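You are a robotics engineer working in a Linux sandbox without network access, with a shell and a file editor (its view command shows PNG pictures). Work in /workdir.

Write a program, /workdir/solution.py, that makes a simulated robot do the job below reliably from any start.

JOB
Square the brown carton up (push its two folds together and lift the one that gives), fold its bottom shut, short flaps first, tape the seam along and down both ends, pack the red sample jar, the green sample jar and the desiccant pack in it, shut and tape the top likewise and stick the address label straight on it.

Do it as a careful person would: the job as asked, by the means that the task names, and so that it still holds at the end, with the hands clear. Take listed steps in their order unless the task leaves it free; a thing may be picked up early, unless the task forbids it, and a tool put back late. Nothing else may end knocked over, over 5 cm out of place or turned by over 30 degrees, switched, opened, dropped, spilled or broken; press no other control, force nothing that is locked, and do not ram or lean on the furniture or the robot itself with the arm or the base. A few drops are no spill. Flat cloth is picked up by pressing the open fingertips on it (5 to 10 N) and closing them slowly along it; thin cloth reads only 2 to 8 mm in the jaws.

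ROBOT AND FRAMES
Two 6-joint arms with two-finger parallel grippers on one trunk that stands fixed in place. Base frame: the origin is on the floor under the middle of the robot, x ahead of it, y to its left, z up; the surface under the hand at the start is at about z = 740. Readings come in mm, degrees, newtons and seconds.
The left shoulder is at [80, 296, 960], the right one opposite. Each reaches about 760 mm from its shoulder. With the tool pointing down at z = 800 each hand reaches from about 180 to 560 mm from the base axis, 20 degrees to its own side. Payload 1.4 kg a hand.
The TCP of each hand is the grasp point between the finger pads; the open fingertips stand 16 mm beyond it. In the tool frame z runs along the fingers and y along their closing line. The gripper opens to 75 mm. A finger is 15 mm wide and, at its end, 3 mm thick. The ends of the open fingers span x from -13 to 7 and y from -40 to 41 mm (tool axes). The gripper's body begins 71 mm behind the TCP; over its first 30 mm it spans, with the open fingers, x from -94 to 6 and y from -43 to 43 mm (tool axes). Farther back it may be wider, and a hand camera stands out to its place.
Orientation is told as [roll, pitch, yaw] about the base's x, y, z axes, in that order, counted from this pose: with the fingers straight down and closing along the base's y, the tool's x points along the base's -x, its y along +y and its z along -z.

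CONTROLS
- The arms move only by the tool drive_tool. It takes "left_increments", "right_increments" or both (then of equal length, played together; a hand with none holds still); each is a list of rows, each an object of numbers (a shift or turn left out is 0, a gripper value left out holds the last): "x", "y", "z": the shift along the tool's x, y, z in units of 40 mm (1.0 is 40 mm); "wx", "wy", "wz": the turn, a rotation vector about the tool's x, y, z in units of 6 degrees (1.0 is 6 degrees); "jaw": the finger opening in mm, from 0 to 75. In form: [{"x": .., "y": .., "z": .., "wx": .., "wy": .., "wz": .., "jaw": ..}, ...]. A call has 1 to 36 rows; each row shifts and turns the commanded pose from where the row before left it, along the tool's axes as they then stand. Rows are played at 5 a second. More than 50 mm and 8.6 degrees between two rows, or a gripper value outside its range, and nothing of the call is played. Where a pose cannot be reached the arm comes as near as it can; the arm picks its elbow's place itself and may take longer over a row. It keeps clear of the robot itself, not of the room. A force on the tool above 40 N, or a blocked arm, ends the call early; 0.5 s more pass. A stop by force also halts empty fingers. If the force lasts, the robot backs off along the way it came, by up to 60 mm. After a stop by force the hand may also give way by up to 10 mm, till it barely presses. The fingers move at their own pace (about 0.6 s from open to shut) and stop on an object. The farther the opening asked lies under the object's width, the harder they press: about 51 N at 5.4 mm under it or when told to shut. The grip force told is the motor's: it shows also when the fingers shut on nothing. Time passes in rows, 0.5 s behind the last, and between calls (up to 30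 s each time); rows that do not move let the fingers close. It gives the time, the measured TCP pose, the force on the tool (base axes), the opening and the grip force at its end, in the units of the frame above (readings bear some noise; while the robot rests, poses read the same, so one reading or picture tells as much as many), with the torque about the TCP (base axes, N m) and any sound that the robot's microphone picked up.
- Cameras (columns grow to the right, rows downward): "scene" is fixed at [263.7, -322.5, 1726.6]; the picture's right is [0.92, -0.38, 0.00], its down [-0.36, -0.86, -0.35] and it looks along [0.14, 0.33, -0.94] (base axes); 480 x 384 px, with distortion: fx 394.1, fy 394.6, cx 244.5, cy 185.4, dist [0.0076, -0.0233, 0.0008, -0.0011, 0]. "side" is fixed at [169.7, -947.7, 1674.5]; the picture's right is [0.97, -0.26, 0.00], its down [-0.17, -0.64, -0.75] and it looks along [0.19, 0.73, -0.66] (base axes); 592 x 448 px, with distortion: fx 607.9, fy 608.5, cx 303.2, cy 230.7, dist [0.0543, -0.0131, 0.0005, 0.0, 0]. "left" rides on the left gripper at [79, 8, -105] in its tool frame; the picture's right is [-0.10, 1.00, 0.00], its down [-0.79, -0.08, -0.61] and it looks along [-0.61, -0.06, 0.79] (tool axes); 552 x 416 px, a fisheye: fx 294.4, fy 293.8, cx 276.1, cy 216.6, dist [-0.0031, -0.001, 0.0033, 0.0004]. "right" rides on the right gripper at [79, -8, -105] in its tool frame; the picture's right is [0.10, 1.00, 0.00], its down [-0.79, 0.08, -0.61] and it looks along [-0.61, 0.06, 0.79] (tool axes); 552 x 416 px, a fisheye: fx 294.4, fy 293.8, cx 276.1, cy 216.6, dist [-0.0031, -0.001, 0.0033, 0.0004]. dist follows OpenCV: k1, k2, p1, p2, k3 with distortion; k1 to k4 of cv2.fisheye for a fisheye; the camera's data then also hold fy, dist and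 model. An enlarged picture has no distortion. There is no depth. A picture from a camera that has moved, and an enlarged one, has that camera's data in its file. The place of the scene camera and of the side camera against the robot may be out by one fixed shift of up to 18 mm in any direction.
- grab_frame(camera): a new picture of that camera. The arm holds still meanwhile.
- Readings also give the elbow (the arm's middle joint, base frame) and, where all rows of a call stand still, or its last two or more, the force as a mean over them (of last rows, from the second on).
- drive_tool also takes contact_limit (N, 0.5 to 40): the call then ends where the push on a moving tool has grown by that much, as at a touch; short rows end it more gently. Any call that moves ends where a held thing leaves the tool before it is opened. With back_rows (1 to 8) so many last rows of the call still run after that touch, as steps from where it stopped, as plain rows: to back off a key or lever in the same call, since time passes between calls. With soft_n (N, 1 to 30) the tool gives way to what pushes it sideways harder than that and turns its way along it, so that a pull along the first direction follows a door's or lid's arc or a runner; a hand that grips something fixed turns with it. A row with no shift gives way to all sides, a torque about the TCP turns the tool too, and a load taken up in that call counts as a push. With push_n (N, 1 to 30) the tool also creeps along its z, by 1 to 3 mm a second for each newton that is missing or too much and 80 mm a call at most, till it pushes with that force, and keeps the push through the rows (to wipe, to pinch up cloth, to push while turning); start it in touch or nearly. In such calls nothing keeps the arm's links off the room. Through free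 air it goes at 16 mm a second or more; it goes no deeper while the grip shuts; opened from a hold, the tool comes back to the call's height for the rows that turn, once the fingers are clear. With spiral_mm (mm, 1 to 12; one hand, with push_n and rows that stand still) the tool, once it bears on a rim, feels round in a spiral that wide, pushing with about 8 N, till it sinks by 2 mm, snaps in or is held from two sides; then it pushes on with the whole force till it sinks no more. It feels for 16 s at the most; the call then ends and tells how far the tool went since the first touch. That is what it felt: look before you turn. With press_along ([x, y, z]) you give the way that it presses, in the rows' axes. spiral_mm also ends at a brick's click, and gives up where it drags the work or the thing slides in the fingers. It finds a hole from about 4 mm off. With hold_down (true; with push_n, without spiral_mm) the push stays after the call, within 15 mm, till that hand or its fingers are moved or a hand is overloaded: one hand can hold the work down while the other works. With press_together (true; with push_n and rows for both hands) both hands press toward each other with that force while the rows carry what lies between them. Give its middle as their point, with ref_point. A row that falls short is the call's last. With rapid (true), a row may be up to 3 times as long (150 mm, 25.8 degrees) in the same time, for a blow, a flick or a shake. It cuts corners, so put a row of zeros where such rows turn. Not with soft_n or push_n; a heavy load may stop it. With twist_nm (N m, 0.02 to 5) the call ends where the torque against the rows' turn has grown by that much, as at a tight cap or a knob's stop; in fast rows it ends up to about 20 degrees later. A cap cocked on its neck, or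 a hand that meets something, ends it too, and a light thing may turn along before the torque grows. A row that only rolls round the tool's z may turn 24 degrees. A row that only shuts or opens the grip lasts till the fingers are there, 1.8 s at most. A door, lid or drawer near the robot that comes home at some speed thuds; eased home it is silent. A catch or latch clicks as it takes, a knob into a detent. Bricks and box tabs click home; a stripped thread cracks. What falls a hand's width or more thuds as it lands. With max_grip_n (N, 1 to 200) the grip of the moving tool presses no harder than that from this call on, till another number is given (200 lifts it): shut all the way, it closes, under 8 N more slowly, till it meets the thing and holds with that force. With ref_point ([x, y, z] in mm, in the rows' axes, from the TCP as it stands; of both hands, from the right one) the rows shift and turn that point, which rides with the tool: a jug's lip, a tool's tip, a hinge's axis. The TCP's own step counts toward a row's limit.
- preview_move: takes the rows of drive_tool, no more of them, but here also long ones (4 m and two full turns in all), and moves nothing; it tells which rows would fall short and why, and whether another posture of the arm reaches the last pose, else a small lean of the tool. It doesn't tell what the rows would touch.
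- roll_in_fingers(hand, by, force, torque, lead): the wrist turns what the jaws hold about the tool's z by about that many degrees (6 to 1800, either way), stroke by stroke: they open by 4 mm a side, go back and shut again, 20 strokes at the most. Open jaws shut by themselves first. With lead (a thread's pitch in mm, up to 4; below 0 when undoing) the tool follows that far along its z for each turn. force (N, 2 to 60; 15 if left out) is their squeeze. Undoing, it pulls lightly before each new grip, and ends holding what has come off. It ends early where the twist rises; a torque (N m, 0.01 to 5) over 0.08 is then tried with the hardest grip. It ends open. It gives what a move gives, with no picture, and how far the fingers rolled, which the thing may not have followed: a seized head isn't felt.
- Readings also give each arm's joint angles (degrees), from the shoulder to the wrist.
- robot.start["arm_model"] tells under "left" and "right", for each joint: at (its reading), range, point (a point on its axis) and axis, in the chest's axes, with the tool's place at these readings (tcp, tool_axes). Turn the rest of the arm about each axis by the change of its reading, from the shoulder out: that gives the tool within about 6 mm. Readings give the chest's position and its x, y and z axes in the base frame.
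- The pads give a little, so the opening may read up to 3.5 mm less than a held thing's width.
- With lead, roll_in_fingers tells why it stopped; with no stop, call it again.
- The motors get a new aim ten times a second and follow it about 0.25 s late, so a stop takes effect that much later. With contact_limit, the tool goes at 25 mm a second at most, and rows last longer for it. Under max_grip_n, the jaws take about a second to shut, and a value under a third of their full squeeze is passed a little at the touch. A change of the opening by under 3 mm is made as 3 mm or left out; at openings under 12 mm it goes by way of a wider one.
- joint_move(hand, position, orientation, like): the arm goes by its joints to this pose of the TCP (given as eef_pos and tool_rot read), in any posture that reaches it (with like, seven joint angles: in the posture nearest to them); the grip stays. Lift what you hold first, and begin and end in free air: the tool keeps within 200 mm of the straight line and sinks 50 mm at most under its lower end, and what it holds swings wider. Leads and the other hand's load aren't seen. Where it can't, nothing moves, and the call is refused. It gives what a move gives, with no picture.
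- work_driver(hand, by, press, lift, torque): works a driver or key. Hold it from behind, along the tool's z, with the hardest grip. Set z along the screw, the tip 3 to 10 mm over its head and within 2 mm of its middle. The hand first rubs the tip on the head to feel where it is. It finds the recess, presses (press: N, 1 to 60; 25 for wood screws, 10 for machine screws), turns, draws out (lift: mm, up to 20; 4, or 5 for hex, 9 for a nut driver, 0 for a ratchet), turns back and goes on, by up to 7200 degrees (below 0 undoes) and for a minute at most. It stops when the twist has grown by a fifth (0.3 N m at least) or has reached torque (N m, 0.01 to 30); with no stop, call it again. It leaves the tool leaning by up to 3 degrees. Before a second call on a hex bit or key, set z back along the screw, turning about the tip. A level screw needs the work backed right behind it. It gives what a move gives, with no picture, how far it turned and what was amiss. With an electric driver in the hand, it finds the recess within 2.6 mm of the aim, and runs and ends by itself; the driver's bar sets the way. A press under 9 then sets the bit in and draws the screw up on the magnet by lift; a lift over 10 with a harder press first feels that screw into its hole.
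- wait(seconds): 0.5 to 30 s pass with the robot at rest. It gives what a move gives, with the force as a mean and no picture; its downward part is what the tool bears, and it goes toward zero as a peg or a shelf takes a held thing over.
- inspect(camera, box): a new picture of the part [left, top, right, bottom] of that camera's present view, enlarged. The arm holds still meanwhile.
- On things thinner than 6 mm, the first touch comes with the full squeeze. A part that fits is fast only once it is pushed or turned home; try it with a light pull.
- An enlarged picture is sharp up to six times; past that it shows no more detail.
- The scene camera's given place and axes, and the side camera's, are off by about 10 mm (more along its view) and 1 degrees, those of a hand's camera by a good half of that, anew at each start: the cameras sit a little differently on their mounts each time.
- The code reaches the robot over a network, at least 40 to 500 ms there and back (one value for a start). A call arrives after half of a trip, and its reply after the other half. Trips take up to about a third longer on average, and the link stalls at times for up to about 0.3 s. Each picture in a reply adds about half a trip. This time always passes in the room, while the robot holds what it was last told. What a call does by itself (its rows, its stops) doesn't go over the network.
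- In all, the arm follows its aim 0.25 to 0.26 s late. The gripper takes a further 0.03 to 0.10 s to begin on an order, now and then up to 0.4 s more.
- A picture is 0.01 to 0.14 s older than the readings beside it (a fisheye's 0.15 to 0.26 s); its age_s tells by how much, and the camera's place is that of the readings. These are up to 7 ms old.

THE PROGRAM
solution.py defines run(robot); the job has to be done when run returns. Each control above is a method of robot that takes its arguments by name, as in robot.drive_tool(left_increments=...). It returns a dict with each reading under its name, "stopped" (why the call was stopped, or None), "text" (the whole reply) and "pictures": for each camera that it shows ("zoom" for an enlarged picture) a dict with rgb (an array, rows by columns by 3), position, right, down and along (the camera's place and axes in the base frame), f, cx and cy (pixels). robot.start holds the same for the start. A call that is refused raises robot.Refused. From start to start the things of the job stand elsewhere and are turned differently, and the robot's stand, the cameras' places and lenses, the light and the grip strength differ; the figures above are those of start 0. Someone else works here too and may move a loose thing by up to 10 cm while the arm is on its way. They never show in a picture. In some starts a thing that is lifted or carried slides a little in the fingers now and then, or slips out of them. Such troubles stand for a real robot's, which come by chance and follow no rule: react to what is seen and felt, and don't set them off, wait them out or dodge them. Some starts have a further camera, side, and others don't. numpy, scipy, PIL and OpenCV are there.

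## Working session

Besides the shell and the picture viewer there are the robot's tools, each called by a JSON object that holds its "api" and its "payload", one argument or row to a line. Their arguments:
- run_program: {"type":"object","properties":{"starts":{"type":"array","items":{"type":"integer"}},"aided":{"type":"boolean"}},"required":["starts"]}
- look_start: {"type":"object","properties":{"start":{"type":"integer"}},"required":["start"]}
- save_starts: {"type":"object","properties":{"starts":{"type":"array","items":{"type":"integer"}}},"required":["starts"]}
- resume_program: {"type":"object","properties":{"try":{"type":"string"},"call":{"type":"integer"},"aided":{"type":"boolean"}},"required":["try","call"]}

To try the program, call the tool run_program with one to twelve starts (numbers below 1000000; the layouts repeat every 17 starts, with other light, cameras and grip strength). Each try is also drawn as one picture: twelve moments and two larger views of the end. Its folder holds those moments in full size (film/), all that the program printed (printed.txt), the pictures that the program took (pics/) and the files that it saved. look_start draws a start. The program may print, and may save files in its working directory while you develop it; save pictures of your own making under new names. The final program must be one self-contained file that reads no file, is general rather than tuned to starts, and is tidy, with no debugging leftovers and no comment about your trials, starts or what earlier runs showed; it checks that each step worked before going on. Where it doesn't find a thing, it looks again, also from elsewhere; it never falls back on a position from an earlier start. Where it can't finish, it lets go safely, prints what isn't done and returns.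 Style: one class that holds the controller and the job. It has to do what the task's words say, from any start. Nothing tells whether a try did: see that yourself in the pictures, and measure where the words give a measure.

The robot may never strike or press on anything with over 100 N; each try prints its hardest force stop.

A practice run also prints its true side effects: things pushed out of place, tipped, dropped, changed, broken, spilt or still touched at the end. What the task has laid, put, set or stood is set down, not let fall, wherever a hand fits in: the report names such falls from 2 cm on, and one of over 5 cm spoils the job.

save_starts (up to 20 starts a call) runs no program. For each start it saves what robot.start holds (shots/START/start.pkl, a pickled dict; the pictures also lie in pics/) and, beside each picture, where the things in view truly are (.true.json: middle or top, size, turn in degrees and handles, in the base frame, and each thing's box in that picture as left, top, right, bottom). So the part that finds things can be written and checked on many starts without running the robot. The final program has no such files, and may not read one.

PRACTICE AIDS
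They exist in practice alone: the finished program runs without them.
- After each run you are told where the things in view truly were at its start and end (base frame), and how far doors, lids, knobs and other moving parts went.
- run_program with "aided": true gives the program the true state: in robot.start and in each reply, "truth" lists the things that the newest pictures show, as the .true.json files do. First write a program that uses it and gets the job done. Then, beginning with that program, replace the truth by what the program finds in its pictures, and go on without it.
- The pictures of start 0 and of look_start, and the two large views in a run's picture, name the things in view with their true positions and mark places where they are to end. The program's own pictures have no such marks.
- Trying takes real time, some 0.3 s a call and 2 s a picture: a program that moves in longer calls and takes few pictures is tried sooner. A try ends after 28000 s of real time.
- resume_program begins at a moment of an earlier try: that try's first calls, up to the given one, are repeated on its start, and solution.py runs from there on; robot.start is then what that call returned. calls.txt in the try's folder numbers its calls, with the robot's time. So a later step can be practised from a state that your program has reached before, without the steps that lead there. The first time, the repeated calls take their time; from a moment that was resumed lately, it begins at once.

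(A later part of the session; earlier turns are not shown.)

```bash
cd /workdir; cat src/e_close.py
```

```text
    # ---- folding the flaps

    def facing(self, heading):
        """Describe the standing carton from the end that lies nearest to a heading."""
        if abs(wrap(self.carton[2] - heading)) > 90:
            self.carton[2] += 180
            self.carton[4:] = np.roll(self.carton[4:], 2)
        self.carton[2] = heading + wrap(self.carton[2] - heading)
        return self.carton[:3].copy()

    def on_flap(self, place, side, angle, along=98, pitch=80, force=0, up=0, back=0, radius=55):
        """A hand that pinches a long flap at some angle; with a force it folds the flap and holds the carton down."""
        bend, (c, s) = rx(side * angle), cs(self.carton[3])
        point = vec(-80 * c * side, 80 * s * side, HINGE[self.stance] + up) + bend @ (along, CARD / 2 * side, radius)
        torque = side * (.5 - .055 * force * cs(angle)[1]) * (force > 0) * EX
        return local(place, point, bend @ aim(180, pitch), -force * EZ, (0, 0, back), torque)

    def bring_home(self, heading):
        """Slide and turn the standing carton to the working spot by one of its long flaps."""
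        for _ in range(4):
            now, goal = self.facing(heading), vec(*self.home, heading)
            if norm((now - goal) * (.7, 1, 2.5)) < 27:
                return
            self.make_room()
            goal = now + (goal - now) / max(1, abs(goal[2] - now[2]) / 70)

            def path(grasp):
                hand, side, turn, along, pitch = grasp
                angle = self.carton[5 + side]

                def at(share, up, back=0):
                    return self.on_flap(now + (goal - now) * share + (0, 0, turn), side * round(cs(turn)[0]), angle,
                                        along, pitch, 0, up, back)

                return {hand: [at(0, 30, 45), at(0, 0), *(at(f, 4) for f in np.linspace(0, 1, 6)), at(1, -2), at(1, 30, 45)]}

            grasps = product((RIGHT, LEFT), (-1, 1), (0, 180), (0, 40, -40, 90), (20, 35, 50, 65))
            (hand, path), = path(self.choose(sorted(grasps, key=lambda g: abs(g[3])), path)).items()
            self.approach({hand: path[0]}, 60)
            self.move({hand: path[1]})
            self.pinch_card(hand)
            self.expect(goal)
            self.move({hand: path[2:-1]}, hold=1)
            self.grip(hand, 50)
            self.move({hand: path[-1]})
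            self.locate()
        raise RuntimeError('the carton does not get to the working spot')

    def fold_pair(self, place, flaps, hinge, reach, torque, end, postures):
        """Overbend the flaps to the left and right of a place, both at once so that the carton does not slide.
        One that is ahead is pressed nearer to its hinge and harder."""
        rest = dict(zip(HANDS, self.carton[flaps]))
        first = min(rest.values())

        def tip(hand, change, angle, off=4, share=0):
            lead = max(min(rest[hand], 60) - angle, 0)
            (c, s), side, radius = cs(angle + lead), SIDE[hand], reach - lead / 3.5
            point = (0, side * (hinge[0] - radius * s + off * c), HINGE[self.stance] + hinge[1] + radius * c + off * s)
            axes = aim(*vec(*postures[hand]) + (side * change[0], change[1] - max(angle - 70, 0) / 5, 0))
            return local(place, point, axes, vec(0, -side * c, -s) * share * torque / radius)

        def tips(change):
            moments = [(first, 40), (first, 10), (first, 4, .3),
                       *((angle, 4, min(1, .3 + (angle - first) / 10)) for angle in np.linspace(first + 3, end, 15)),
                       (end - 20, 4), (end - 40, 10), (end - 50, 45)]
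            return {hand: [tip(hand, change, *moment) for moment in moments] for hand in HANDS}

        paths = tips(self.choose(product((0, 15, 30), (0, -7, -14)), tips, opening=0))
        self.approach({hand: path[0] for hand, path in paths.items()}, 0)
        self.move({hand: path[1:-3] for hand, path in paths.items()}, step=8, hold=2)
        self.carton[flaps] = end * .55
        self.expect()
        self.move({hand: path[-3:] for hand, path in paths.items()})
        self.locate()

    def fold_short(self):
        if self.carton[[5, 7]].min() < 62:
            self.bring_home(90)
            self.fold_pair(self.facing(90) - (0, 0, 90), [5, 7], (116, -3), 62, 330, 124,
                           {LEFT: (-90, 52, 0), RIGHT: (90, 52, 0)})
            require(self.carton[[5, 7]].min() > 62, 'the short flaps do not stay in')

    def roll_flap(self, flap, rest):
        """Pinch a long flap and fold it as far as it takes to get onto the short ones."""
        self.move({LEFT: flap(rest)})
        self.pinch_card(LEFT)
        self.move({LEFT: [flap(angle, force=5) for angle in np.linspace(rest, 35, 4)]}, step=8, turn=4)
        require(self.miss(LEFT) < 18, 'a long flap has jammed')

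    def overbend(self, flap):
        self.move({LEFT: [flap(55, force=5), flap(77, force=5)]}, step=8, turn=5, hold=1)
        self.move({LEFT: [flap(60, force=2), flap(40)]}, step=8, turn=5)

    def fold_far(self):
        """Overbend the far long flap, while the right hand's open fingers keep the short ones down."""
        if self.carton[[4, 6]].max() > 22:
            return
        self.bring_home(90)
        place, rest = self.facing(90), self.carton[4]
        flap = partial(self.on_flap, place, -1)

        def wedge(height, pitch, y, force=0):
            return local(place, (0, y, HINGE[self.stance] + height), aim(-90, pitch), -force * EZ)

        self.approach({LEFT: flap(rest, 160, up=15), RIGHT: wedge(110, 20, 30)}, {LEFT: 50, RIGHT: 75})
        self.move({RIGHT: [wedge(60, 8, 45), wedge(30, 4, 55), wedge(-28, 4, 55, 6)]}, step=12)
        self.roll_flap(flap, rest)
        self.move({LEFT: [flap(angle, force=5) for angle in (37, 42, 50)],
                   RIGHT: [wedge(10, 6, 55), wedge(55, 10, 50), wedge(110, 20, 35)]}, turn=5)
        self.park(RIGHT)
        self.overbend(flap)
        self.expect(flaps=(40, 85, self.carton[6], 85))
        self.grip(LEFT, 30)
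        self.move({LEFT: flap(40, 160, up=15)}, step=20)
        self.locate()
        require(self.carton[4] > 22, 'the far flap does not stay in')

    def fold_near(self):
        """Overbend the near long flap, and turn the carton by it for taping."""
        if self.carton[[4, 6]].min() > 22:
            return
        self.bring_home(90)
        place, goal = self.facing(90), vec(*self.home, TAPING + 180)
        (far, rest), flap = self.carton[[4, 6]], partial(self.on_flap, place, 1)
        require(far > 22, 'the far flap is open')
        self.approach({LEFT: flap(rest, 160, up=15)}, 50)
        self.roll_flap(flap, rest)
        self.overbend(flap)
        self.expect(goal, flaps=(far, 85, 40, 85))
        flap = partial(self.on_flap, goal, 1, 40)
        self.move({LEFT: [*(self.on_flap(at, 1, 40, up=8) for at in np.linspace(place, goal, 6)), flap(up=-2)]}, turn=5)
        self.grip(LEFT, 24)
        self.move({LEFT: flap(115, radius=105)}, step=20)
        self.locate()
        require(self.carton[[4, 6]].min() > 22, 'the long flaps do not stay in')

    def press_long(self):
        """Press both long flaps right down, so that they come to rest within one hand's span."""
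        self.bring_home(TAPING)
        self.fold_pair(self.facing(TAPING), [6, 4], (81, 0), 58, 600, 90, {LEFT: (-45, 62, -30), RIGHT: (90, 58, 50)})
        require(self.carton[[4, 6]].min() > 40, 'the long flaps spring back too far')

    # ---- taping

    @staticmethod
    def wielding(grasp, roller, axes, force=(0, 0, 0), weight=4.3):
        """The right hand on the gun, whose roller is to be at a point and press with a force."""
        shift, turn = grasp
        torque = np.cross(axes @ (BALANCE - ROLLER) / 1000, weight * EZ)
        return way(roller, axes @ turn, force + weight * EZ, (ROLLER - shift) @ turn, torque)

    def on_gun(self, grasp, place, up=0, weight=0):
        return self.wielding(grasp, spot(place, ROLLER + (29 + up) * EZ), rz(place[2]), weight=weight)

    def gun_room(self, grasp, place):
        return self.room({RIGHT: [self.on_gun(grasp, place, up) for up in (0, 85)]}, ('gun',), 62)

    def take_gun(self, grasp):
        place = self.place['gun']
        self.transit(RIGHT, self.on_gun(grasp, place, 85), jaw=62)
        self.confirm('gun', RIGHT)
        self.move({RIGHT: self.on_gun(grasp, place)}, step=10, hold=1)
        self.grip(RIGHT, 0)
        require(17 < self.width(RIGHT) < 27, 'the gun is not in the fingers')
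        del self.things['gun']
        self.grasp, self.load[RIGHT] = grasp, (GUN - grasp[0]) @ grasp[1]

    def lay_gun(self, place):
        self.move({RIGHT: [self.on_gun(self.grasp, place, 12, 4.3), self.on_gun(self.grasp, place)]}, step=8, turn=4, hold=1)
        self.release(RIGHT, 62)
        self.note('gun', place)
        self.move({RIGHT: self.on_gun(self.grasp, place, 85)})

    def shift_gun(self, goal):
        self.take_gun(FORWARD)
        self.move({RIGHT: [self.on_gun(FORWARD, place, 15, 4.3) for place in (self.place['gun'], goal)]}, step=10, turn=4)
        self.lay_gun(goal)
        self.look_for('gun')

    def ready_gun(self, zone, grasps):
        """See that the gun lies clear of a zone, and so that it can be taken by some grasps."""
        def fits(place, margin):
            return (self.clearance(joined([zone, self.things['placard']]), self.bounds('gun', place)) > 2 * margin
                    and min(self.gun_room(grasp, place) for grasp in grasps) > margin)

        if fits(self.place['gun'], 3):
            return
        now = self.place['gun']
        places = [vec(x, now[1] + y, heading) for x in np.arange(max(self.near_edge - 10, 280), 500, 20)
                  for y in range(-160, 121, 20) for heading in (-5, 10, 25, 35, 45)]
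        places.sort(key=lambda place: norm(spot(place, BALANCE) - spot(now, BALANCE)) + abs(place[2] - 30))
        goal = next((place for margin in (10, 5) for place in places if fits(place, margin)), None)
        require(goal is not None, 'there is no place for the gun')
        self.shift_gun(goal)

    def tape(self):
        """Hold the long flaps shut and run the gun up the far end, along the seam and down the near end."""
        self.look_for('gun')
        self.ready_gun(self.make_room(), (FORWARD, REVERSED))
        self.take_gun(REVERSED)
        self.move({RIGHT: self.on_gun(REVERSED, self.place['gun'], 90, 4.3)}, step=12)
        place, top = self.facing(TAPING), HINGE[self.stance] + CARD
        turn = rz(place[2])

        def roller(x, z, lean, push=0, weight=0):
            return self.wielding(REVERSED, spot(place, (x, 0, top + z)), turn @ rx(90) @ rz(lean - 90), turn @ (push, 0, -weight))

        def rolling():
            return (self.point(RIGHT, (ROLLER - REVERSED[0]) @ REVERSED[1]) - spot(place, top * EZ)) @ turn

        def astride(x, y, z, force=0):
            return local(place, (x, y, top + z), aim(0, 32), -force * EZ)

        def beside(y, z, force=0):
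            return local(place, (62, y, top + z), aim(-32, 54), -force * EZ)

        self.approach({LEFT: astride(-75, 0, 100)}, 75)
        self.move({LEFT: [astride(-75, 0, 50 * (1 - f), 17 * f) for f in np.linspace(0, 1, 6)]}, step=10)
        self.move({LEFT: [astride(-75, 0, 0, force) for force in (22, 22, 17)]}, step=10, jaw=45)
        self.expect(flaps=[90] * 4)
        self.transit(RIGHT, roller(165, -50, 8), step=25)
        self.move({RIGHT: [roller(131, -50, 8), roller(131, -50, 8, -5)]}, step=6, hold=2)
        self.probe()
        self.move({RIGHT: [roller(131, -30, 8, -6), roller(131, 0, 8, -6)]}, step=6)
        self.probe()
        self.move({RIGHT: [roller(131, 0, 8), roller(135, 36, 8), roller(102, 36, 12)]}, step=8, hold=1)
        self.probe()
        self.move({RIGHT: [roller(102, 12, 12), roller(102, 12, 12, 0, 8)]}, step=6, hold=1)
        self.probe()
        require(abs(rolling()[2] - 12) < 10, 'the roller is not on top')
        self.move({RIGHT: roller(45, 12, 15, 0, 10)}, step=6)
        self.move({LEFT: [astride(-75, 0, 0), astride(-85, 0, 30), astride(-140, 60, 60)]}, step=12)
        self.transit(LEFT, beside(140, 50), jaw=0)
        self.move({RIGHT: [roller(-20, 12, 20, 0, 8), roller(-85, 12, 25, 0, 8)]}, step=8)
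        self.probe()
        self.move({LEFT: [beside(58, 30), beside(58, 0), beside(58, 0, 12.5)]}, step=12)
        self.move({RIGHT: roller(-106, 12, 35, 0, 7)}, step=6, hold=1)
        self.probe()
        top += rolling()[2] - 12
        self.move({RIGHT: [roller(-106, 14, 35), roller(-112, 26, 42), roller(-146, 22, 50), roller(-146, -16, 55),
                           roller(-131, -16, 55)]}, step=6, hold=1)
        self.probe()
        self.move({RIGHT: roller(-131, -16, 55, 6)}, step=6, hold=1)
        self.probe()
        self.move({RIGHT: roller(-131, -55, 58, 6)}, step=6, hold=1)
        self.probe()
        self.move({RIGHT: roller(-131, -55, 30, 5)}, step=6, turn=4)
        self.probe()
        self.move({RIGHT: [roller(-131, -55, 30), roller(-160, -55, 30), roller(-160, 100, 25)]}, step=10)
        self.probe()
        self.move({LEFT: [beside(58, 0), beside(100, 50)]})
        self.park(LEFT)
        self.transit(RIGHT, self.on_gun(REVERSED, self.place['gun'], 90, 4.3), step=25)
        self.lay_gun(self.place['gun'])
        self.locate()
        require(self.carton[[4, 6]].min() > 78, 'the tape does not hold')

    # ---- turning over

    def turn_over(self):
        """Squeeze the long walls between the fingertips and roll the carton onto its taped end, a quarter at a time."""
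        if self.stance == UPRIGHT:
            return
        start, goal = self.facing(TAPING), vec(*self.home, TAPING)

        def squeeze(place, angle, height, force=10, out=0):
            return {LEFT: local(place, (0, 83.4 + out, height), aim(-50, 72, -75), -force * EY),
                    RIGHT: local(place, (0, -83.4 - out, height), ry(237 + angle) @ rx(90) @ DOWN @ ry(24), force * EY,
                                 (-7, 0, 16))}

        def quarter(start, low, wide):
            self.move(both(squeeze(start, 0, low, 0, -1), squeeze(start, 0, low)), step=6, hold=2)
            self.probe()
            require(max(self.miss(hand) for hand in HANDS) < 20, 'the carton is not between the fingers')
            self.move(both(*(squeeze(start + (goal - start) * angle / 90, angle, vec(low, wide) @ cs(angle) + 18)
                             for angle in range(0, 91, 10))), step=12, turn=4)
            self.probe()
            self.move(both(squeeze(goal, 90, wide - 3), squeeze(goal, 90, wide - 1, 0), squeeze(goal, 90, wide, 0, 25)), step=8)

        self.approach(squeeze(start, 0, 111, 0, 35), {LEFT: 0, RIGHT: 60})
        quarter(start, 111, 118.4)
        self.rival, self.stance = (INVERTED, self.carton.copy()), UPRIGHT
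        self.expect(goal, 90, np.zeros(4))
        self.move(squeeze(goal, 0, 118.4, 0, 25))
        quarter(goal, 118.4, 74)
        self.locate()
        require(self.stance == UPRIGHT, 'the carton is not turned over')

    def probe(self):
        pass
```

```bash
cd /workdir; cat src/c_see.py
```

```text
    # ---- cameras

    def shoot(self, name, centre=None, radius=0):
        """A new picture as log brightness and two log colour ratios; enlarged about a point if given."""
        if centre is None:
            reply = self.robot.grab_frame(camera=name)
        else:
            camera = self.view(self.given[name] | {'name': name})
            middle, size = project(camera, centre), vec(*camera['size'])
            half = np.minimum(radius * camera['f'] / norm(centre - camera['position']) * size / size[1], size / 2)
            middle = np.clip(middle, half, size - half)
            reply = self.robot.inspect(camera=name, box=np.r_[middle - half, middle + half].round().astype(int).tolist())
        picture = reply['pictures'][name if centre is None else 'zoom']
        return self.develop(picture, name, self.joints(name) if name in HANDS else None)

    @staticmethod
    def develop(picture, name, joints):
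        red, green, blue = np.log(cv2.GaussianBlur(picture['rgb'].astype(np.float32), (0, 0), .7) + 4).transpose(2, 0, 1)
        light, warm, green = (red + green + blue) / 3, red - blue, green - (red + blue) / 2
        grey = (abs(warm) < .3) & (abs(green) < .2) & (light > np.percentile(light, 40))
        light, warm, green = (image - np.median(image[grey]) for image in (light, warm, green))
        hues = {'card': ramp(warm, .25, .45) * ramp(warm, 1.05, .85) * ramp(green, -.2, -.1),
                'orange': ramp(warm, .85, 1.1) * ramp(green, -.25, -.1),
                'red': ramp(warm, .5, .8) * ramp(green, -.15, -.3),
                'green': ramp(green, .15, .3),
                'blue': ramp(warm, -.3, -.55) * ramp(light, -1.4, -1.1)}
        bare = ramp(abs(warm), .45, .25) * ramp(abs(green), .25, .15) * ramp(light, -.85, -.6)
        return picture | {'name': name, 'joints': joints, 'light': light, 'warm': warm, 'hues': hues,
                          'evidence': np.array([0 * bare] + [hue - bare for hue in hues.values()], np.float32)}

    def view(self, picture):
        """The picture with its camera where the calibration says that it truly is."""
        name, position = picture['name'], vec(*picture['position'])
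        axes = np.c_[picture['right'], picture['down'], picture['along']]
        if name in HANDS:
            read, true = forward(name, picture['joints']), self.pose(name, picture['joints'])
            turn = true[1] @ read[1].T
            position, axes = true[0] + turn @ (position - read[0]), turn @ axes
        mount = self.mount[name]
        return picture | {'position': position + axes @ mount[:3], 'axes': axes @ turned(mount[3:])}

    @staticmethod
    def rim(boxes, spacing):
        """Points along the boards' long edges: board, place and direction in the board's frame."""
        index, places, directions = [], [], []
        for i, half in enumerate(boxes[2]):
            for axis in (0, 2):
                count = int(2 * half[axis] / spacing)
                for face, end in ((1, 1), (1, -1), (-1, 1), (-1, -1)):
                    place = np.full((count, 3), float(end))
                    place[:, axis], place[:, 1] = (np.arange(count) + .5) / count * 2 - 1, face
                    index.append(np.full(count, i))
                    places.append(place * half)
                    directions.append(np.tile(np.eye(3)[axis], (count, 1)))
        return map(np.concatenate, (index, places, directions))

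    @staticmethod
    def spots(boxes, index, places):
        return boxes[0][index] + np.einsum('nij,nj->ni', boxes[1][index], places)

    def outline(self, camera, boxes, spacing=10):
        """Points of the boards' silhouette, their pixels and their outward normals."""
        index, places, directions = self.rim(boxes, spacing)
        points = self.spots(boxes, index, places)
        directions = np.einsum('nij,nj->ni', boxes[1][index], directions)
        rays = points - camera['position']
        out = np.cross(rays / norm(rays)[:, None], directions)
        keep = (norm(out) > .25) & (rays @ camera['axes'][:, 2] > .3 * norm(rays))
        out *= (np.sign((out * (points - boxes[0][index])).sum(1)) / np.maximum(norm(out), 1e-6))[:, None]
        for beyond in (.3, 4):
            keep &= np.isinf(cast(boxes, camera['position'], rays + out * beyond)[0])
        pixels = project(camera, points)
        normals = (project(camera, points + directions) - pixels)[:, ::-1] * (1, -1)
        normals *= (np.sign((normals * (project(camera, points + out) - pixels)).sum(1)) / (norm(normals) + 1e-9))[:, None]
        return index[keep], places[keep], pixels[keep], normals[keep]

    @staticmethod
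    def border(camera, pixels, normals, reach):
        """How far along each normal card gives way to grey; nan where it does not."""
        t = np.arange(-reach - 5, reach + 5.1, .5)
        lines = pixels[:, None] + normals[:, None] * t[:, None]
        warm, light = sample(camera['warm'], lines), sample(camera['light'], lines)
        inside = warm[(warm > .35) & (warm < 1)]
        if len(inside) < 20:
            return np.full(len(pixels), np.nan)
        warm = warm / np.median(inside)
        lit = light > np.nanpercentile(light[:, -6:], 70) - .85
        k = np.arange(9, len(t) - 10)
        edge = ((warm[:, k] > .5) & (warm[:, k + 1] <= .5) & (abs(warm[:, k - 8] - 1.1) < .45) & (warm[:, k + 9] < .33)
                & lit[:, k + 6] & lit[:, k + 9])
        i, j = np.arange(len(pixels)), k[np.where(edge, abs(t[k]), np.inf).argmin(1)]
        return np.where(edge.any(1), t[j] + .5 * (warm[i, j] - .5) / (warm[i, j] - warm[i, j + 1] + 1e-9), np.nan)

    def track(self, scene, prior, sigma, reaches=(30, 16, 8, 4, 3)):
        """Fit x so that the silhouettes of scene(x), a list of (camera, boxes), lie on the pictures'
        edges.  Returns x and for each picture the share of its silhouette that agrees."""
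        x, sigma = vec(*prior), vec(*sigma)

        def misses(x):
            return [((project(camera, self.spots(boxes, index, places)) - pixels) * normals).sum(1)
                    for (camera, boxes), (index, places, pixels, normals) in zip(scene(x), matches)]

        for reach in reaches:
            matches, counts = [], []
            for camera, boxes in scene(x):
                index, places, pixels, normals = self.outline(camera, boxes)
                shift = self.border(camera, pixels, normals, reach)
                found = np.isfinite(shift)
                matches.append([a[found] for a in (index, places, pixels + normals * shift[:, None], normals)])
                counts.append(max(len(found), 1))
            miss = np.concatenate(misses(x))
            slope = np.array([np.concatenate(misses(x + .01 * e)) - miss for e in np.diag(sigma)]).T / .01
            change = np.zeros(len(x))
            for scale in np.geomspace(reach, max(reach / 5, .8), 6):
                weight = (1 + ((miss + slope @ change) / scale) ** 2) ** -2 / max(scale, 1.5) ** 2
                change = -np.linalg.solve(slope.T @ (slope * weight[:, None]) + np.eye(len(x)),
                                          slope.T @ (weight * miss) + (x - prior) / sigma)
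            x = x + change * sigma
        return x, vec(*[(abs(miss) < 2).sum() / count for miss, count in zip(misses(x), counts)])

    @staticmethod
    def overlap(camera, solids):
        """How many pixels of their own hue, less those of bare table, some convex solids cover.
        Each solid is (hue, corner points)."""
        canvas = np.zeros(camera['light'].shape, np.uint8)
        for hue, points in sorted(solids, key=lambda solid: -norm(solid[1].mean(0) - camera['position'])):
            hull = cv2.convexHull((project(camera, points) * 16).astype(np.int32))
            cv2.fillConvexPoly(canvas, hull, 1 + list(camera['hues']).index(hue), shift=4)
        return sum(cv2.sumElems(cv2.copyTo(camera['evidence'][k + 1], (canvas == k + 1).view(np.uint8)))[0]
                   for k, hue in enumerate(camera['hues']) if hue in dict(solids))

    @staticmethod
    def overhead(camera, centre, half, height, scale):
        """The picture's hues redrawn on a level plane, with x down the rows and y along the columns."""
        x, y = (centre[k] + scale * np.arange(-int(half[k] / scale), int(half[k] / scale) + 1) for k in (0, 1))
        points = np.stack(np.broadcast_arrays(x[:, None], y[None], height), -1)
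        pixels = project(camera, points)
        light, warm = sample(camera['light'], pixels), sample(camera['warm'], pixels)
        grey = (abs(warm) < .15) & (light > -.7)
        light = light - (np.median(light[grey]) if grey.any() else 0)
        hues = {name: sample(image, pixels) for name, image in camera['hues'].items()}
        hues['white'] = ramp(light, .08, .22) * ramp(abs(warm), .4, .25)
        hues['dark'] = ramp(light, -.45, -.7) * ramp(warm, .4, .25)
        return points, {name: np.nan_to_num(image).astype(np.float32) for name, image in hues.items()}

    def match(self, camera, centre, half, height, parts, headings, scale=1.5, without=()):
        """Best place and heading of a flat template, and its score of at most 1.  Each part is
        (colour, weight, x, y, half length, half width); a half width of None makes a disc."""
        points, colours = self.overhead(camera, centre, half, height, scale)
        for boxes in without:
            hidden = np.isfinite(cast(boxes, camera['position'], points.reshape(-1, 3) - camera['position'])[0])
            colours = {name: image * ~hidden.reshape(image.shape) for name, image in colours.items()}
        size = int(max(np.hypot(abs(p[2]) + p[4], abs(p[3]) + (p[5] or p[4])) for p in parts) / scale) + 1
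        u, v = np.mgrid[-size:size + 1, -size:size + 1] * scale

        def score(heading):
            c, s = cs(heading)
            kernels = {part[0]: 0 for part in parts}
            for colour, weight, x, y, length, width in parts:
                a, b = c * u + s * v - x, c * v - s * u - y
                depth = length - np.hypot(a, b) if width is None else np.minimum(length - abs(a), width - abs(b))
                kernels[colour] += weight * ramp(depth, -scale / 2, scale / 2).astype(np.float32)
            total = sum(cv2.filter2D(colours[name], -1, kernel, borderType=cv2.BORDER_CONSTANT)
                        for name, kernel in kernels.items())
            total = cv2.GaussianBlur(total, (0, 0), 1.5) / sum(np.maximum(k, 0).sum() for k in kernels.values())
            return total.max(), heading, points[np.unravel_index(total.argmax(), total.shape)][:2]

        best = max(map(score, headings), key=lambda result: result[0])
        if len(headings) > 1:
            step = headings[1] - headings[0]
            best = max(map(score, best[1] + step * np.linspace(-.8, .8, 9)), key=lambda result: result[0])
        return vec(*best[2], best[1]), best[0]

    # ---- finding things

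    def boards(self, state):
        """The carton at (x, y, heading, shear, four flap angles).  Lying, it rests on its front wall with
        its top toward the heading, and the flaps are the bottom's; standing, the seam runs along the
        heading, and the flaps are the upper ones."""
        x, y, heading, shear, *flaps = (*state, 2, 0, 0, 0, 0) if len(state) == 3 else state
        if self.stance == LYING:
            centre, axes = vec(x, y, TABLE + CARD + 80 * cs(shear)[1]), rz(heading) @ np.c_[EY, EZ, EX]
            return panels(centre, axes, shear, (flaps, [0] * 4))
        under = [90 * (self.stance == UPRIGHT)] * 4
        return panels(vec(x, y, TABLE + HINGE[self.stance] - 50.5), rz(heading), shear, (under, flaps))

    def cover(self, cameras, state):
        solids = [('card', points) for points in corners(self.boards(state))]
        return sum(self.overlap(camera, solids) for camera in cameras)

    def hunt(self, cameras, state):
        """The state with the place that fits best, should the carton have been shifted."""
        def score(place):
            stray = norm((place - state[:3]) * (1, 1, 2))
            return self.cover(cameras, np.r_[place, state[3:]]) * (1 - .02 * stray / (stray + 50))

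        fits = [climb(score, state[:3] + (0, 0, turn), (40, 40, 16), 4) for turn in (0, 50, -50)]
        return np.r_[max(fits, key=lambda fit: fit[1])[0], state[3:]]

    def expect(self, place=None, shear=None, flaps=None):
        """Change what is believed of the carton."""
        for part, value in ((slice(0, 3), place), (3, shear), (slice(4, 8), flaps)):
            if value is not None:
                self.carton[part] = value
        self.things['carton'] = self.boards(self.carton)

    def contrast(self, cameras, state, k):
        """How well the free edge of one flap lies on edges in the pictures."""
        boards = self.boards(state)
        centre, axes, half = (part[3 * k + 2 - (self.stance == LYING)] for part in boards)
        points = centre + (np.c_[np.linspace(-.92, .92, 24), np.zeros(24), np.ones(24)] * half) @ axes.T
        total = 0
        for camera in cameras:
            rays = points - camera['position']
            out = np.cross(rays, axes[:, 0])
            out *= (np.sign(out @ axes[:, 2]) / norm(out))[:, None]
            pixels = project(camera, points + out * vec(-5, -3, 0, 3, 5)[:, None, None])
            light, warm = sample(camera['light'], pixels), sample(camera['warm'], pixels)
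            step = sum(abs(image[:2].mean(0) - image[3:].mean(0)) for image in (light, warm / 2))
            flutes = abs(np.gradient(light[2])) - abs(np.gradient(light[0])) / 2 - abs(np.gradient(light[4])) / 2
            value = (np.minimum(step, .3) + np.clip(2 * flutes, 0, .3)) * ramp(warm[:3].max(0), .2, .4)
            seen = (cast(boards, camera['position'], rays)[0] > 1 - 7 / norm(rays)) & np.isfinite(value)
            total += np.where(seen, value, .1).mean()
        return total

    def fit_flaps(self, cameras, state, angles):
        """The state with each flap at the angle that fits the pictures best."""
        for k in (0, 2, 1, 3):
            trials = np.tile(state, (len(angles), 1))
            trials[:, 4 + k] = angles
            state = max(trials, key=lambda x: self.contrast(cameras, x, k) - abs(x - state).sum() / 600)
        return state

    def measure(self, cameras):
        """Fit the carton's stance, place, shear and flaps to some pictures; returns the shares that agree."""
        guesses = []
        for self.stance, state in filter(None, (self.rival, (self.stance, self.carton))):
            state = self.hunt(cameras[:1], state)
            guesses.append((self.cover(cameras, state), self.stance, state))
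        _, self.stance, state = max(guesses, key=lambda guess: guess[0])
        steps, flaps = vec(12, 12, 6, 24), state[4:]
        state = np.r_[climb(lambda x: self.cover(cameras, np.r_[x, flaps]), state[:4], steps, 4)[0], flaps]

        def scene(x):
            boards = self.boards(x[:8])
            return [(camera | {'axes': camera['axes'] @ turned([*slip, 0])}, boards)
                    for camera, slip in zip(cameras, x[8:].reshape(3, 2))]

        x, sigma = np.r_[state, np.zeros(6)], [8, 8, 4, 5] + [3] * 4 + [.03, .03] + [.15] * 4
        for reaches in ((10, 6, 3), (5, 3)):
            x = self.track(scene, np.r_[x[:8], np.zeros(6)], sigma, reaches)[0]
            if abs(x[3] - 90) < 45:
                x[:8] = self.fit_flaps([camera for camera, boards in scene(x)], x[:8], np.arange(-20, 121, 2.5))
        x, shares = self.track(scene, x, sigma, (3,))
        require(shares.max() > .4 and shares.mean() > .3, 'the carton is not seen as expected')
        self.carton, self.rival = x[:8], None
        self.expect()
        return shares

    def locate(self):
        """Look at the carton with the scene camera and both hands."""
        self.park()
        pictures = [self.shoot('scene', spot(self.carton, (0, 0, 80)), 310), *map(self.shoot, HANDS)]
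        self.measure([self.view(picture) for picture in pictures])

    def glance(self, *hands):
        """Make sure, from the waiting hands, that the carton has not been moved."""
        found = self.hunt([self.view(self.shoot(hand)) for hand in hands], self.carton)
        if norm((found - self.carton)[:3] * (1, 1, 2)) > 22:
            self.expect(found[:3])
            raise RuntimeError('the carton has been moved')

    def search_flat(self, camera):
        """Rough place of the flat carton; its two slots tell which way round it lies."""
        parts = [('card', 2, 0, 0, 130, 195), ('card', -1, 0, 0, 150, 215)]
        place, score = self.match(camera, (480, -150), (380, 480), TABLE + 8, parts, range(-90, 90, 5), 4)
        if score < .5:
            raise RuntimeError('the flat carton is not in view')
        place = self.track(lambda x: [(camera, self.boards(x))], place, (20, 20, 5), (12, 6, 3))[0]

        def slot(side):
            lines = np.array([[(x, 35 * side + y, 0) for y in (-12, 0, 12)] for x in (-120, -100, -80, 80, 100, 120)])
            light = sample(camera['light'], project(camera, vec(*place[:2], TABLE + 8) + lines @ rz(place[2]).T))
            return np.nanmean(light @ (1, -2, 1))

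        return vec(*place[:2], wrap(place[2] + 180 * (slot(-1) > slot(1))))

    def vantage_points(self, hand, place, count):
        """Widely differing postures from which a hand's camera sees the flat carton."""
        centre, found = vec(*place[:2], TABLE), []
        other = self.body(OTHER[hand])
        corners = centre + np.array([(x, y, 0) for x in (-130, 130) for y in (-195, 195)]) @ rz(place[2]).T
        for _ in range(20000):
            heading, pitch, roll, away, nod = self.random.uniform((0, 0, 0, 330, 5), (360, 55, 360, 470, 18))
            lens = aim(heading, pitch, roll)
            eye = centre - lens[:, 2] * away
            lens = lens @ ry(-nod)
            seen = (corners - eye) @ lens
            if (abs(np.degrees(np.arctan2(seen[:, :2], seen[:, 2:]))) > (38, 48)).any():
                continue
            waypoint = way(eye, lens @ ry(37.7), at=LENS)
            q, margin = self.solve(hand, waypoint)
            if margin > 8:
                body = self.body(hand, q=q, opening=0)
                if min(*self.gaps(body, self.things.values()), self.apart(body, other)) > 40:
                    found.append((q, waypoint))
            if len(found) == 150:
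                break
        chosen = found[:1]
        while len(chosen) < count:
            chosen.append(max(found, key=lambda a: min(norm(a[0] - b[0]) for b in chosen)))
        return [waypoint for q, waypoint in sorted(chosen, key=lambda a: a[0][5])]

    def adjust(self, pictures, place):
        """Fit joint offsets, camera mounts and the flat carton's place to the pictures."""
        def scene(x):
            self.offset = {LEFT: x[3:9], RIGHT: x[9:15]}
            self.mount = {LEFT: x[15:21], RIGHT: x[21:27], 'scene': x[27:33]}
            self.base = {hand: (SHOULDER[hand] + x[33:36] * SIDE[hand] + x[36] * EZ, turned([*x[37:], 0]))
                         for hand in HANDS}
            boxes = self.boards(x[:3])
            return [(self.view(picture), boxes) for picture in pictures]

        sigma = [30, 30, 3] + [1, 1, 1, 3, 3, 3] * 2 + [4, 4, 5, .5, .5, .5] * 2 + [14, 14, 18, 1, 1, 1, 4, 2, 2, 6, .5, 1]
        x, shares = self.track(scene, np.r_[place, np.zeros(36)], sigma, (60, 45, 30, 16, 8, 4, 3, 3))
        scene(x)
        self.resync_targets()
        return x[:3], shares

    def note_placard(self, flat):
        """The placard leans back somewhere behind the flat carton."""
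        foot = vec(max(655, flat[0] + 190), -105, TABLE)
        self.things['placard'] = (foot + ry(25) @ (100, 0, 170))[None], ry(25)[None], vec((100, 300, 200))

    def calibrate(self):
        """Find the readings' and the cameras' errors with the flat carton as the target."""
        for hand in (RIGHT, LEFT):
            self.park(hand)
            self.anchor(hand)
        for _ in range(3):
            place = self.search_flat(self.view(self.shoot('scene')))
            self.note_placard(place)
            pictures = []
            for hand in HANDS:
                for waypoint in self.vantage_points(hand, place, 7):
                    self.transit(hand, waypoint, jaw=0, step=45)
                    pictures.append(self.shoot(hand))
                self.park(hand)
                pictures.append(self.shoot(hand))
            pictures.append(self.shoot('scene', vec(*place[:2], TABLE), 290))
            place, shares = self.adjust(pictures, place)
            if np.sort(shares)[2] > .4 and shares[-1] > .5:
                self.carton = np.r_[place, 2, np.zeros(4)]
                return
        raise RuntimeError('the cameras could not be calibrated')

    def find(self, name, camera, near=None):
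        """Place (x, y, heading) of a jar, the desiccant pack, the label or the tape gun, or None."""
        jar = TABLE + 30, [(name, 1.5, 0, 0, 25, None), (name, -.5, 0, 0, 40, None)], [0], .45
        height, parts, headings, least = {
            'red': jar, 'green': jar,
            'pack': (TABLE + 22, [('white', 2, 0, 0, 45, 24), ('white', -1, 0, 0, 57, 36)], range(0, 180, 6), .45),
            'label': (TABLE + 75, [('white', 2, 0, 0, 57, 38), ('white', -1, 0, 0, 69, 50),
                                   ('dark', .5, 26, 0, 60, 59), ('dark', -.5, 0, 0, 57, 38)], range(-60, 60, 4), .45),
            'gun': (TABLE + 50, [('blue', 3, 2, 0, 62, 11), ('blue', 1, 129.5, 26.5, 33, None),
                                 ('orange', .5, 129.5, 26.5, 54, None), ('orange', -.5, 129.5, 26.5, 33, None)],
                    range(-60, 100, 4), .5)}[name]
        centre, half = ((480, -530), (330, 260)) if name == 'gun' else ((500, 130), (320, 330))
        if near is not None:
            centre, half = near[:2], (300, 300) if name == 'gun' else (170, 170)
        without = [self.things[key] for key in ('feeder', 'placard') if name == 'pack' and key in self.things]
        place, score = self.match(camera, centre, half, height, parts, headings, without=without)
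        if score < least:
            return None
        if name in SOLIDS:
            steps = (8, 8, 4 * (name == 'gun'))
            place = climb(lambda x: self.overlap(camera, [(hue, spot(x, p)) for hue, p in SOLIDS[name]]), place, steps)[0]
        return place

    @staticmethod
    def bounds(name, place):
        parts = {'label': [(26, 0, 59, 60, 37), (-45, 0, 14, 38, 38)], 'pack': [(0, 0, 45, 24, 12)],
                 'gun': [(94, -15, 155, 31, 30), (129.5, 26.5, 38, 54, 30), (129.5, 26.5, 54, 38, 30)]}
        return joined(box(spot(place, (x, y, half[2])), place[2], half)
                      for x, y, *half in parts.get(name, [(0, 0, 24, 24, 20)]))

    def note(self, name, place):
        """Remember where a thing is, also as an obstacle."""
        self.place[name] = place
        self.things['feeder' if name == 'label' else name] = self.bounds(name, place)

    def look_from_above(self, hand, point, height=290):
        """A picture from a hand's camera above a point on the table."""
        outward = np.degrees(np.arctan2(*(point - SHOULDER[hand])[1::-1]))
        options = [way(vec(*point[:2], TABLE + height) - rz(outward) @ (back, 0, 0), aim(outward, pitch), at=LENS)
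                   for pitch, back in ((-15, 30), (-8, 70), (0, 110), (10, 160), (20, 220), (25, 280), (30, 340))]
        self.transit(hand, self.choose(options, lambda option: {hand: [option]}, without=(), opening=75), jaw=75)
        return self.view(self.shoot(hand))

    def survey(self):
        """Find the label, the goods and the gun, from the scene camera and else from the hands."""
        missing = ['label', 'red', 'green', 'pack', 'gun']
        looks = [(None, None), (RIGHT, (480, -520)), (LEFT, (470, 170)), (LEFT, (400, 270)), (LEFT, (520, 60)),
                 (RIGHT, (400, -560)), (RIGHT, (550, -460))]
        for hand, point in looks:
            wanted = [name for name in missing if (name == 'gun') == (hand == RIGHT)]
            if wanted:
                camera = self.look_from_above(hand, vec(*point, TABLE), 350) if hand else self.view(self.shoot('scene', vec(490, 140, TABLE), 330))
                for name in wanted:
                    place = self.find(name, camera) if name != 'pack' or 'label' not in missing else None
                    if place is not None:
                        self.note(name, place)
                        missing.remove(name)
        if missing:
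            raise RuntimeError('not found: ' + ', '.join(missing))
        self.surveyed()

    def surveyed(self):
        """The table reaches at least as far as what stands on it."""
        del self.things['anything']
        self.expect()
        feet = np.concatenate([corners(self.things[name]).reshape(-1, 3) for name in (*GOODS, 'feeder', 'carton', 'gun')])
        self.near_edge = feet[:, 0].min() - 10
        self.choose_home()
```

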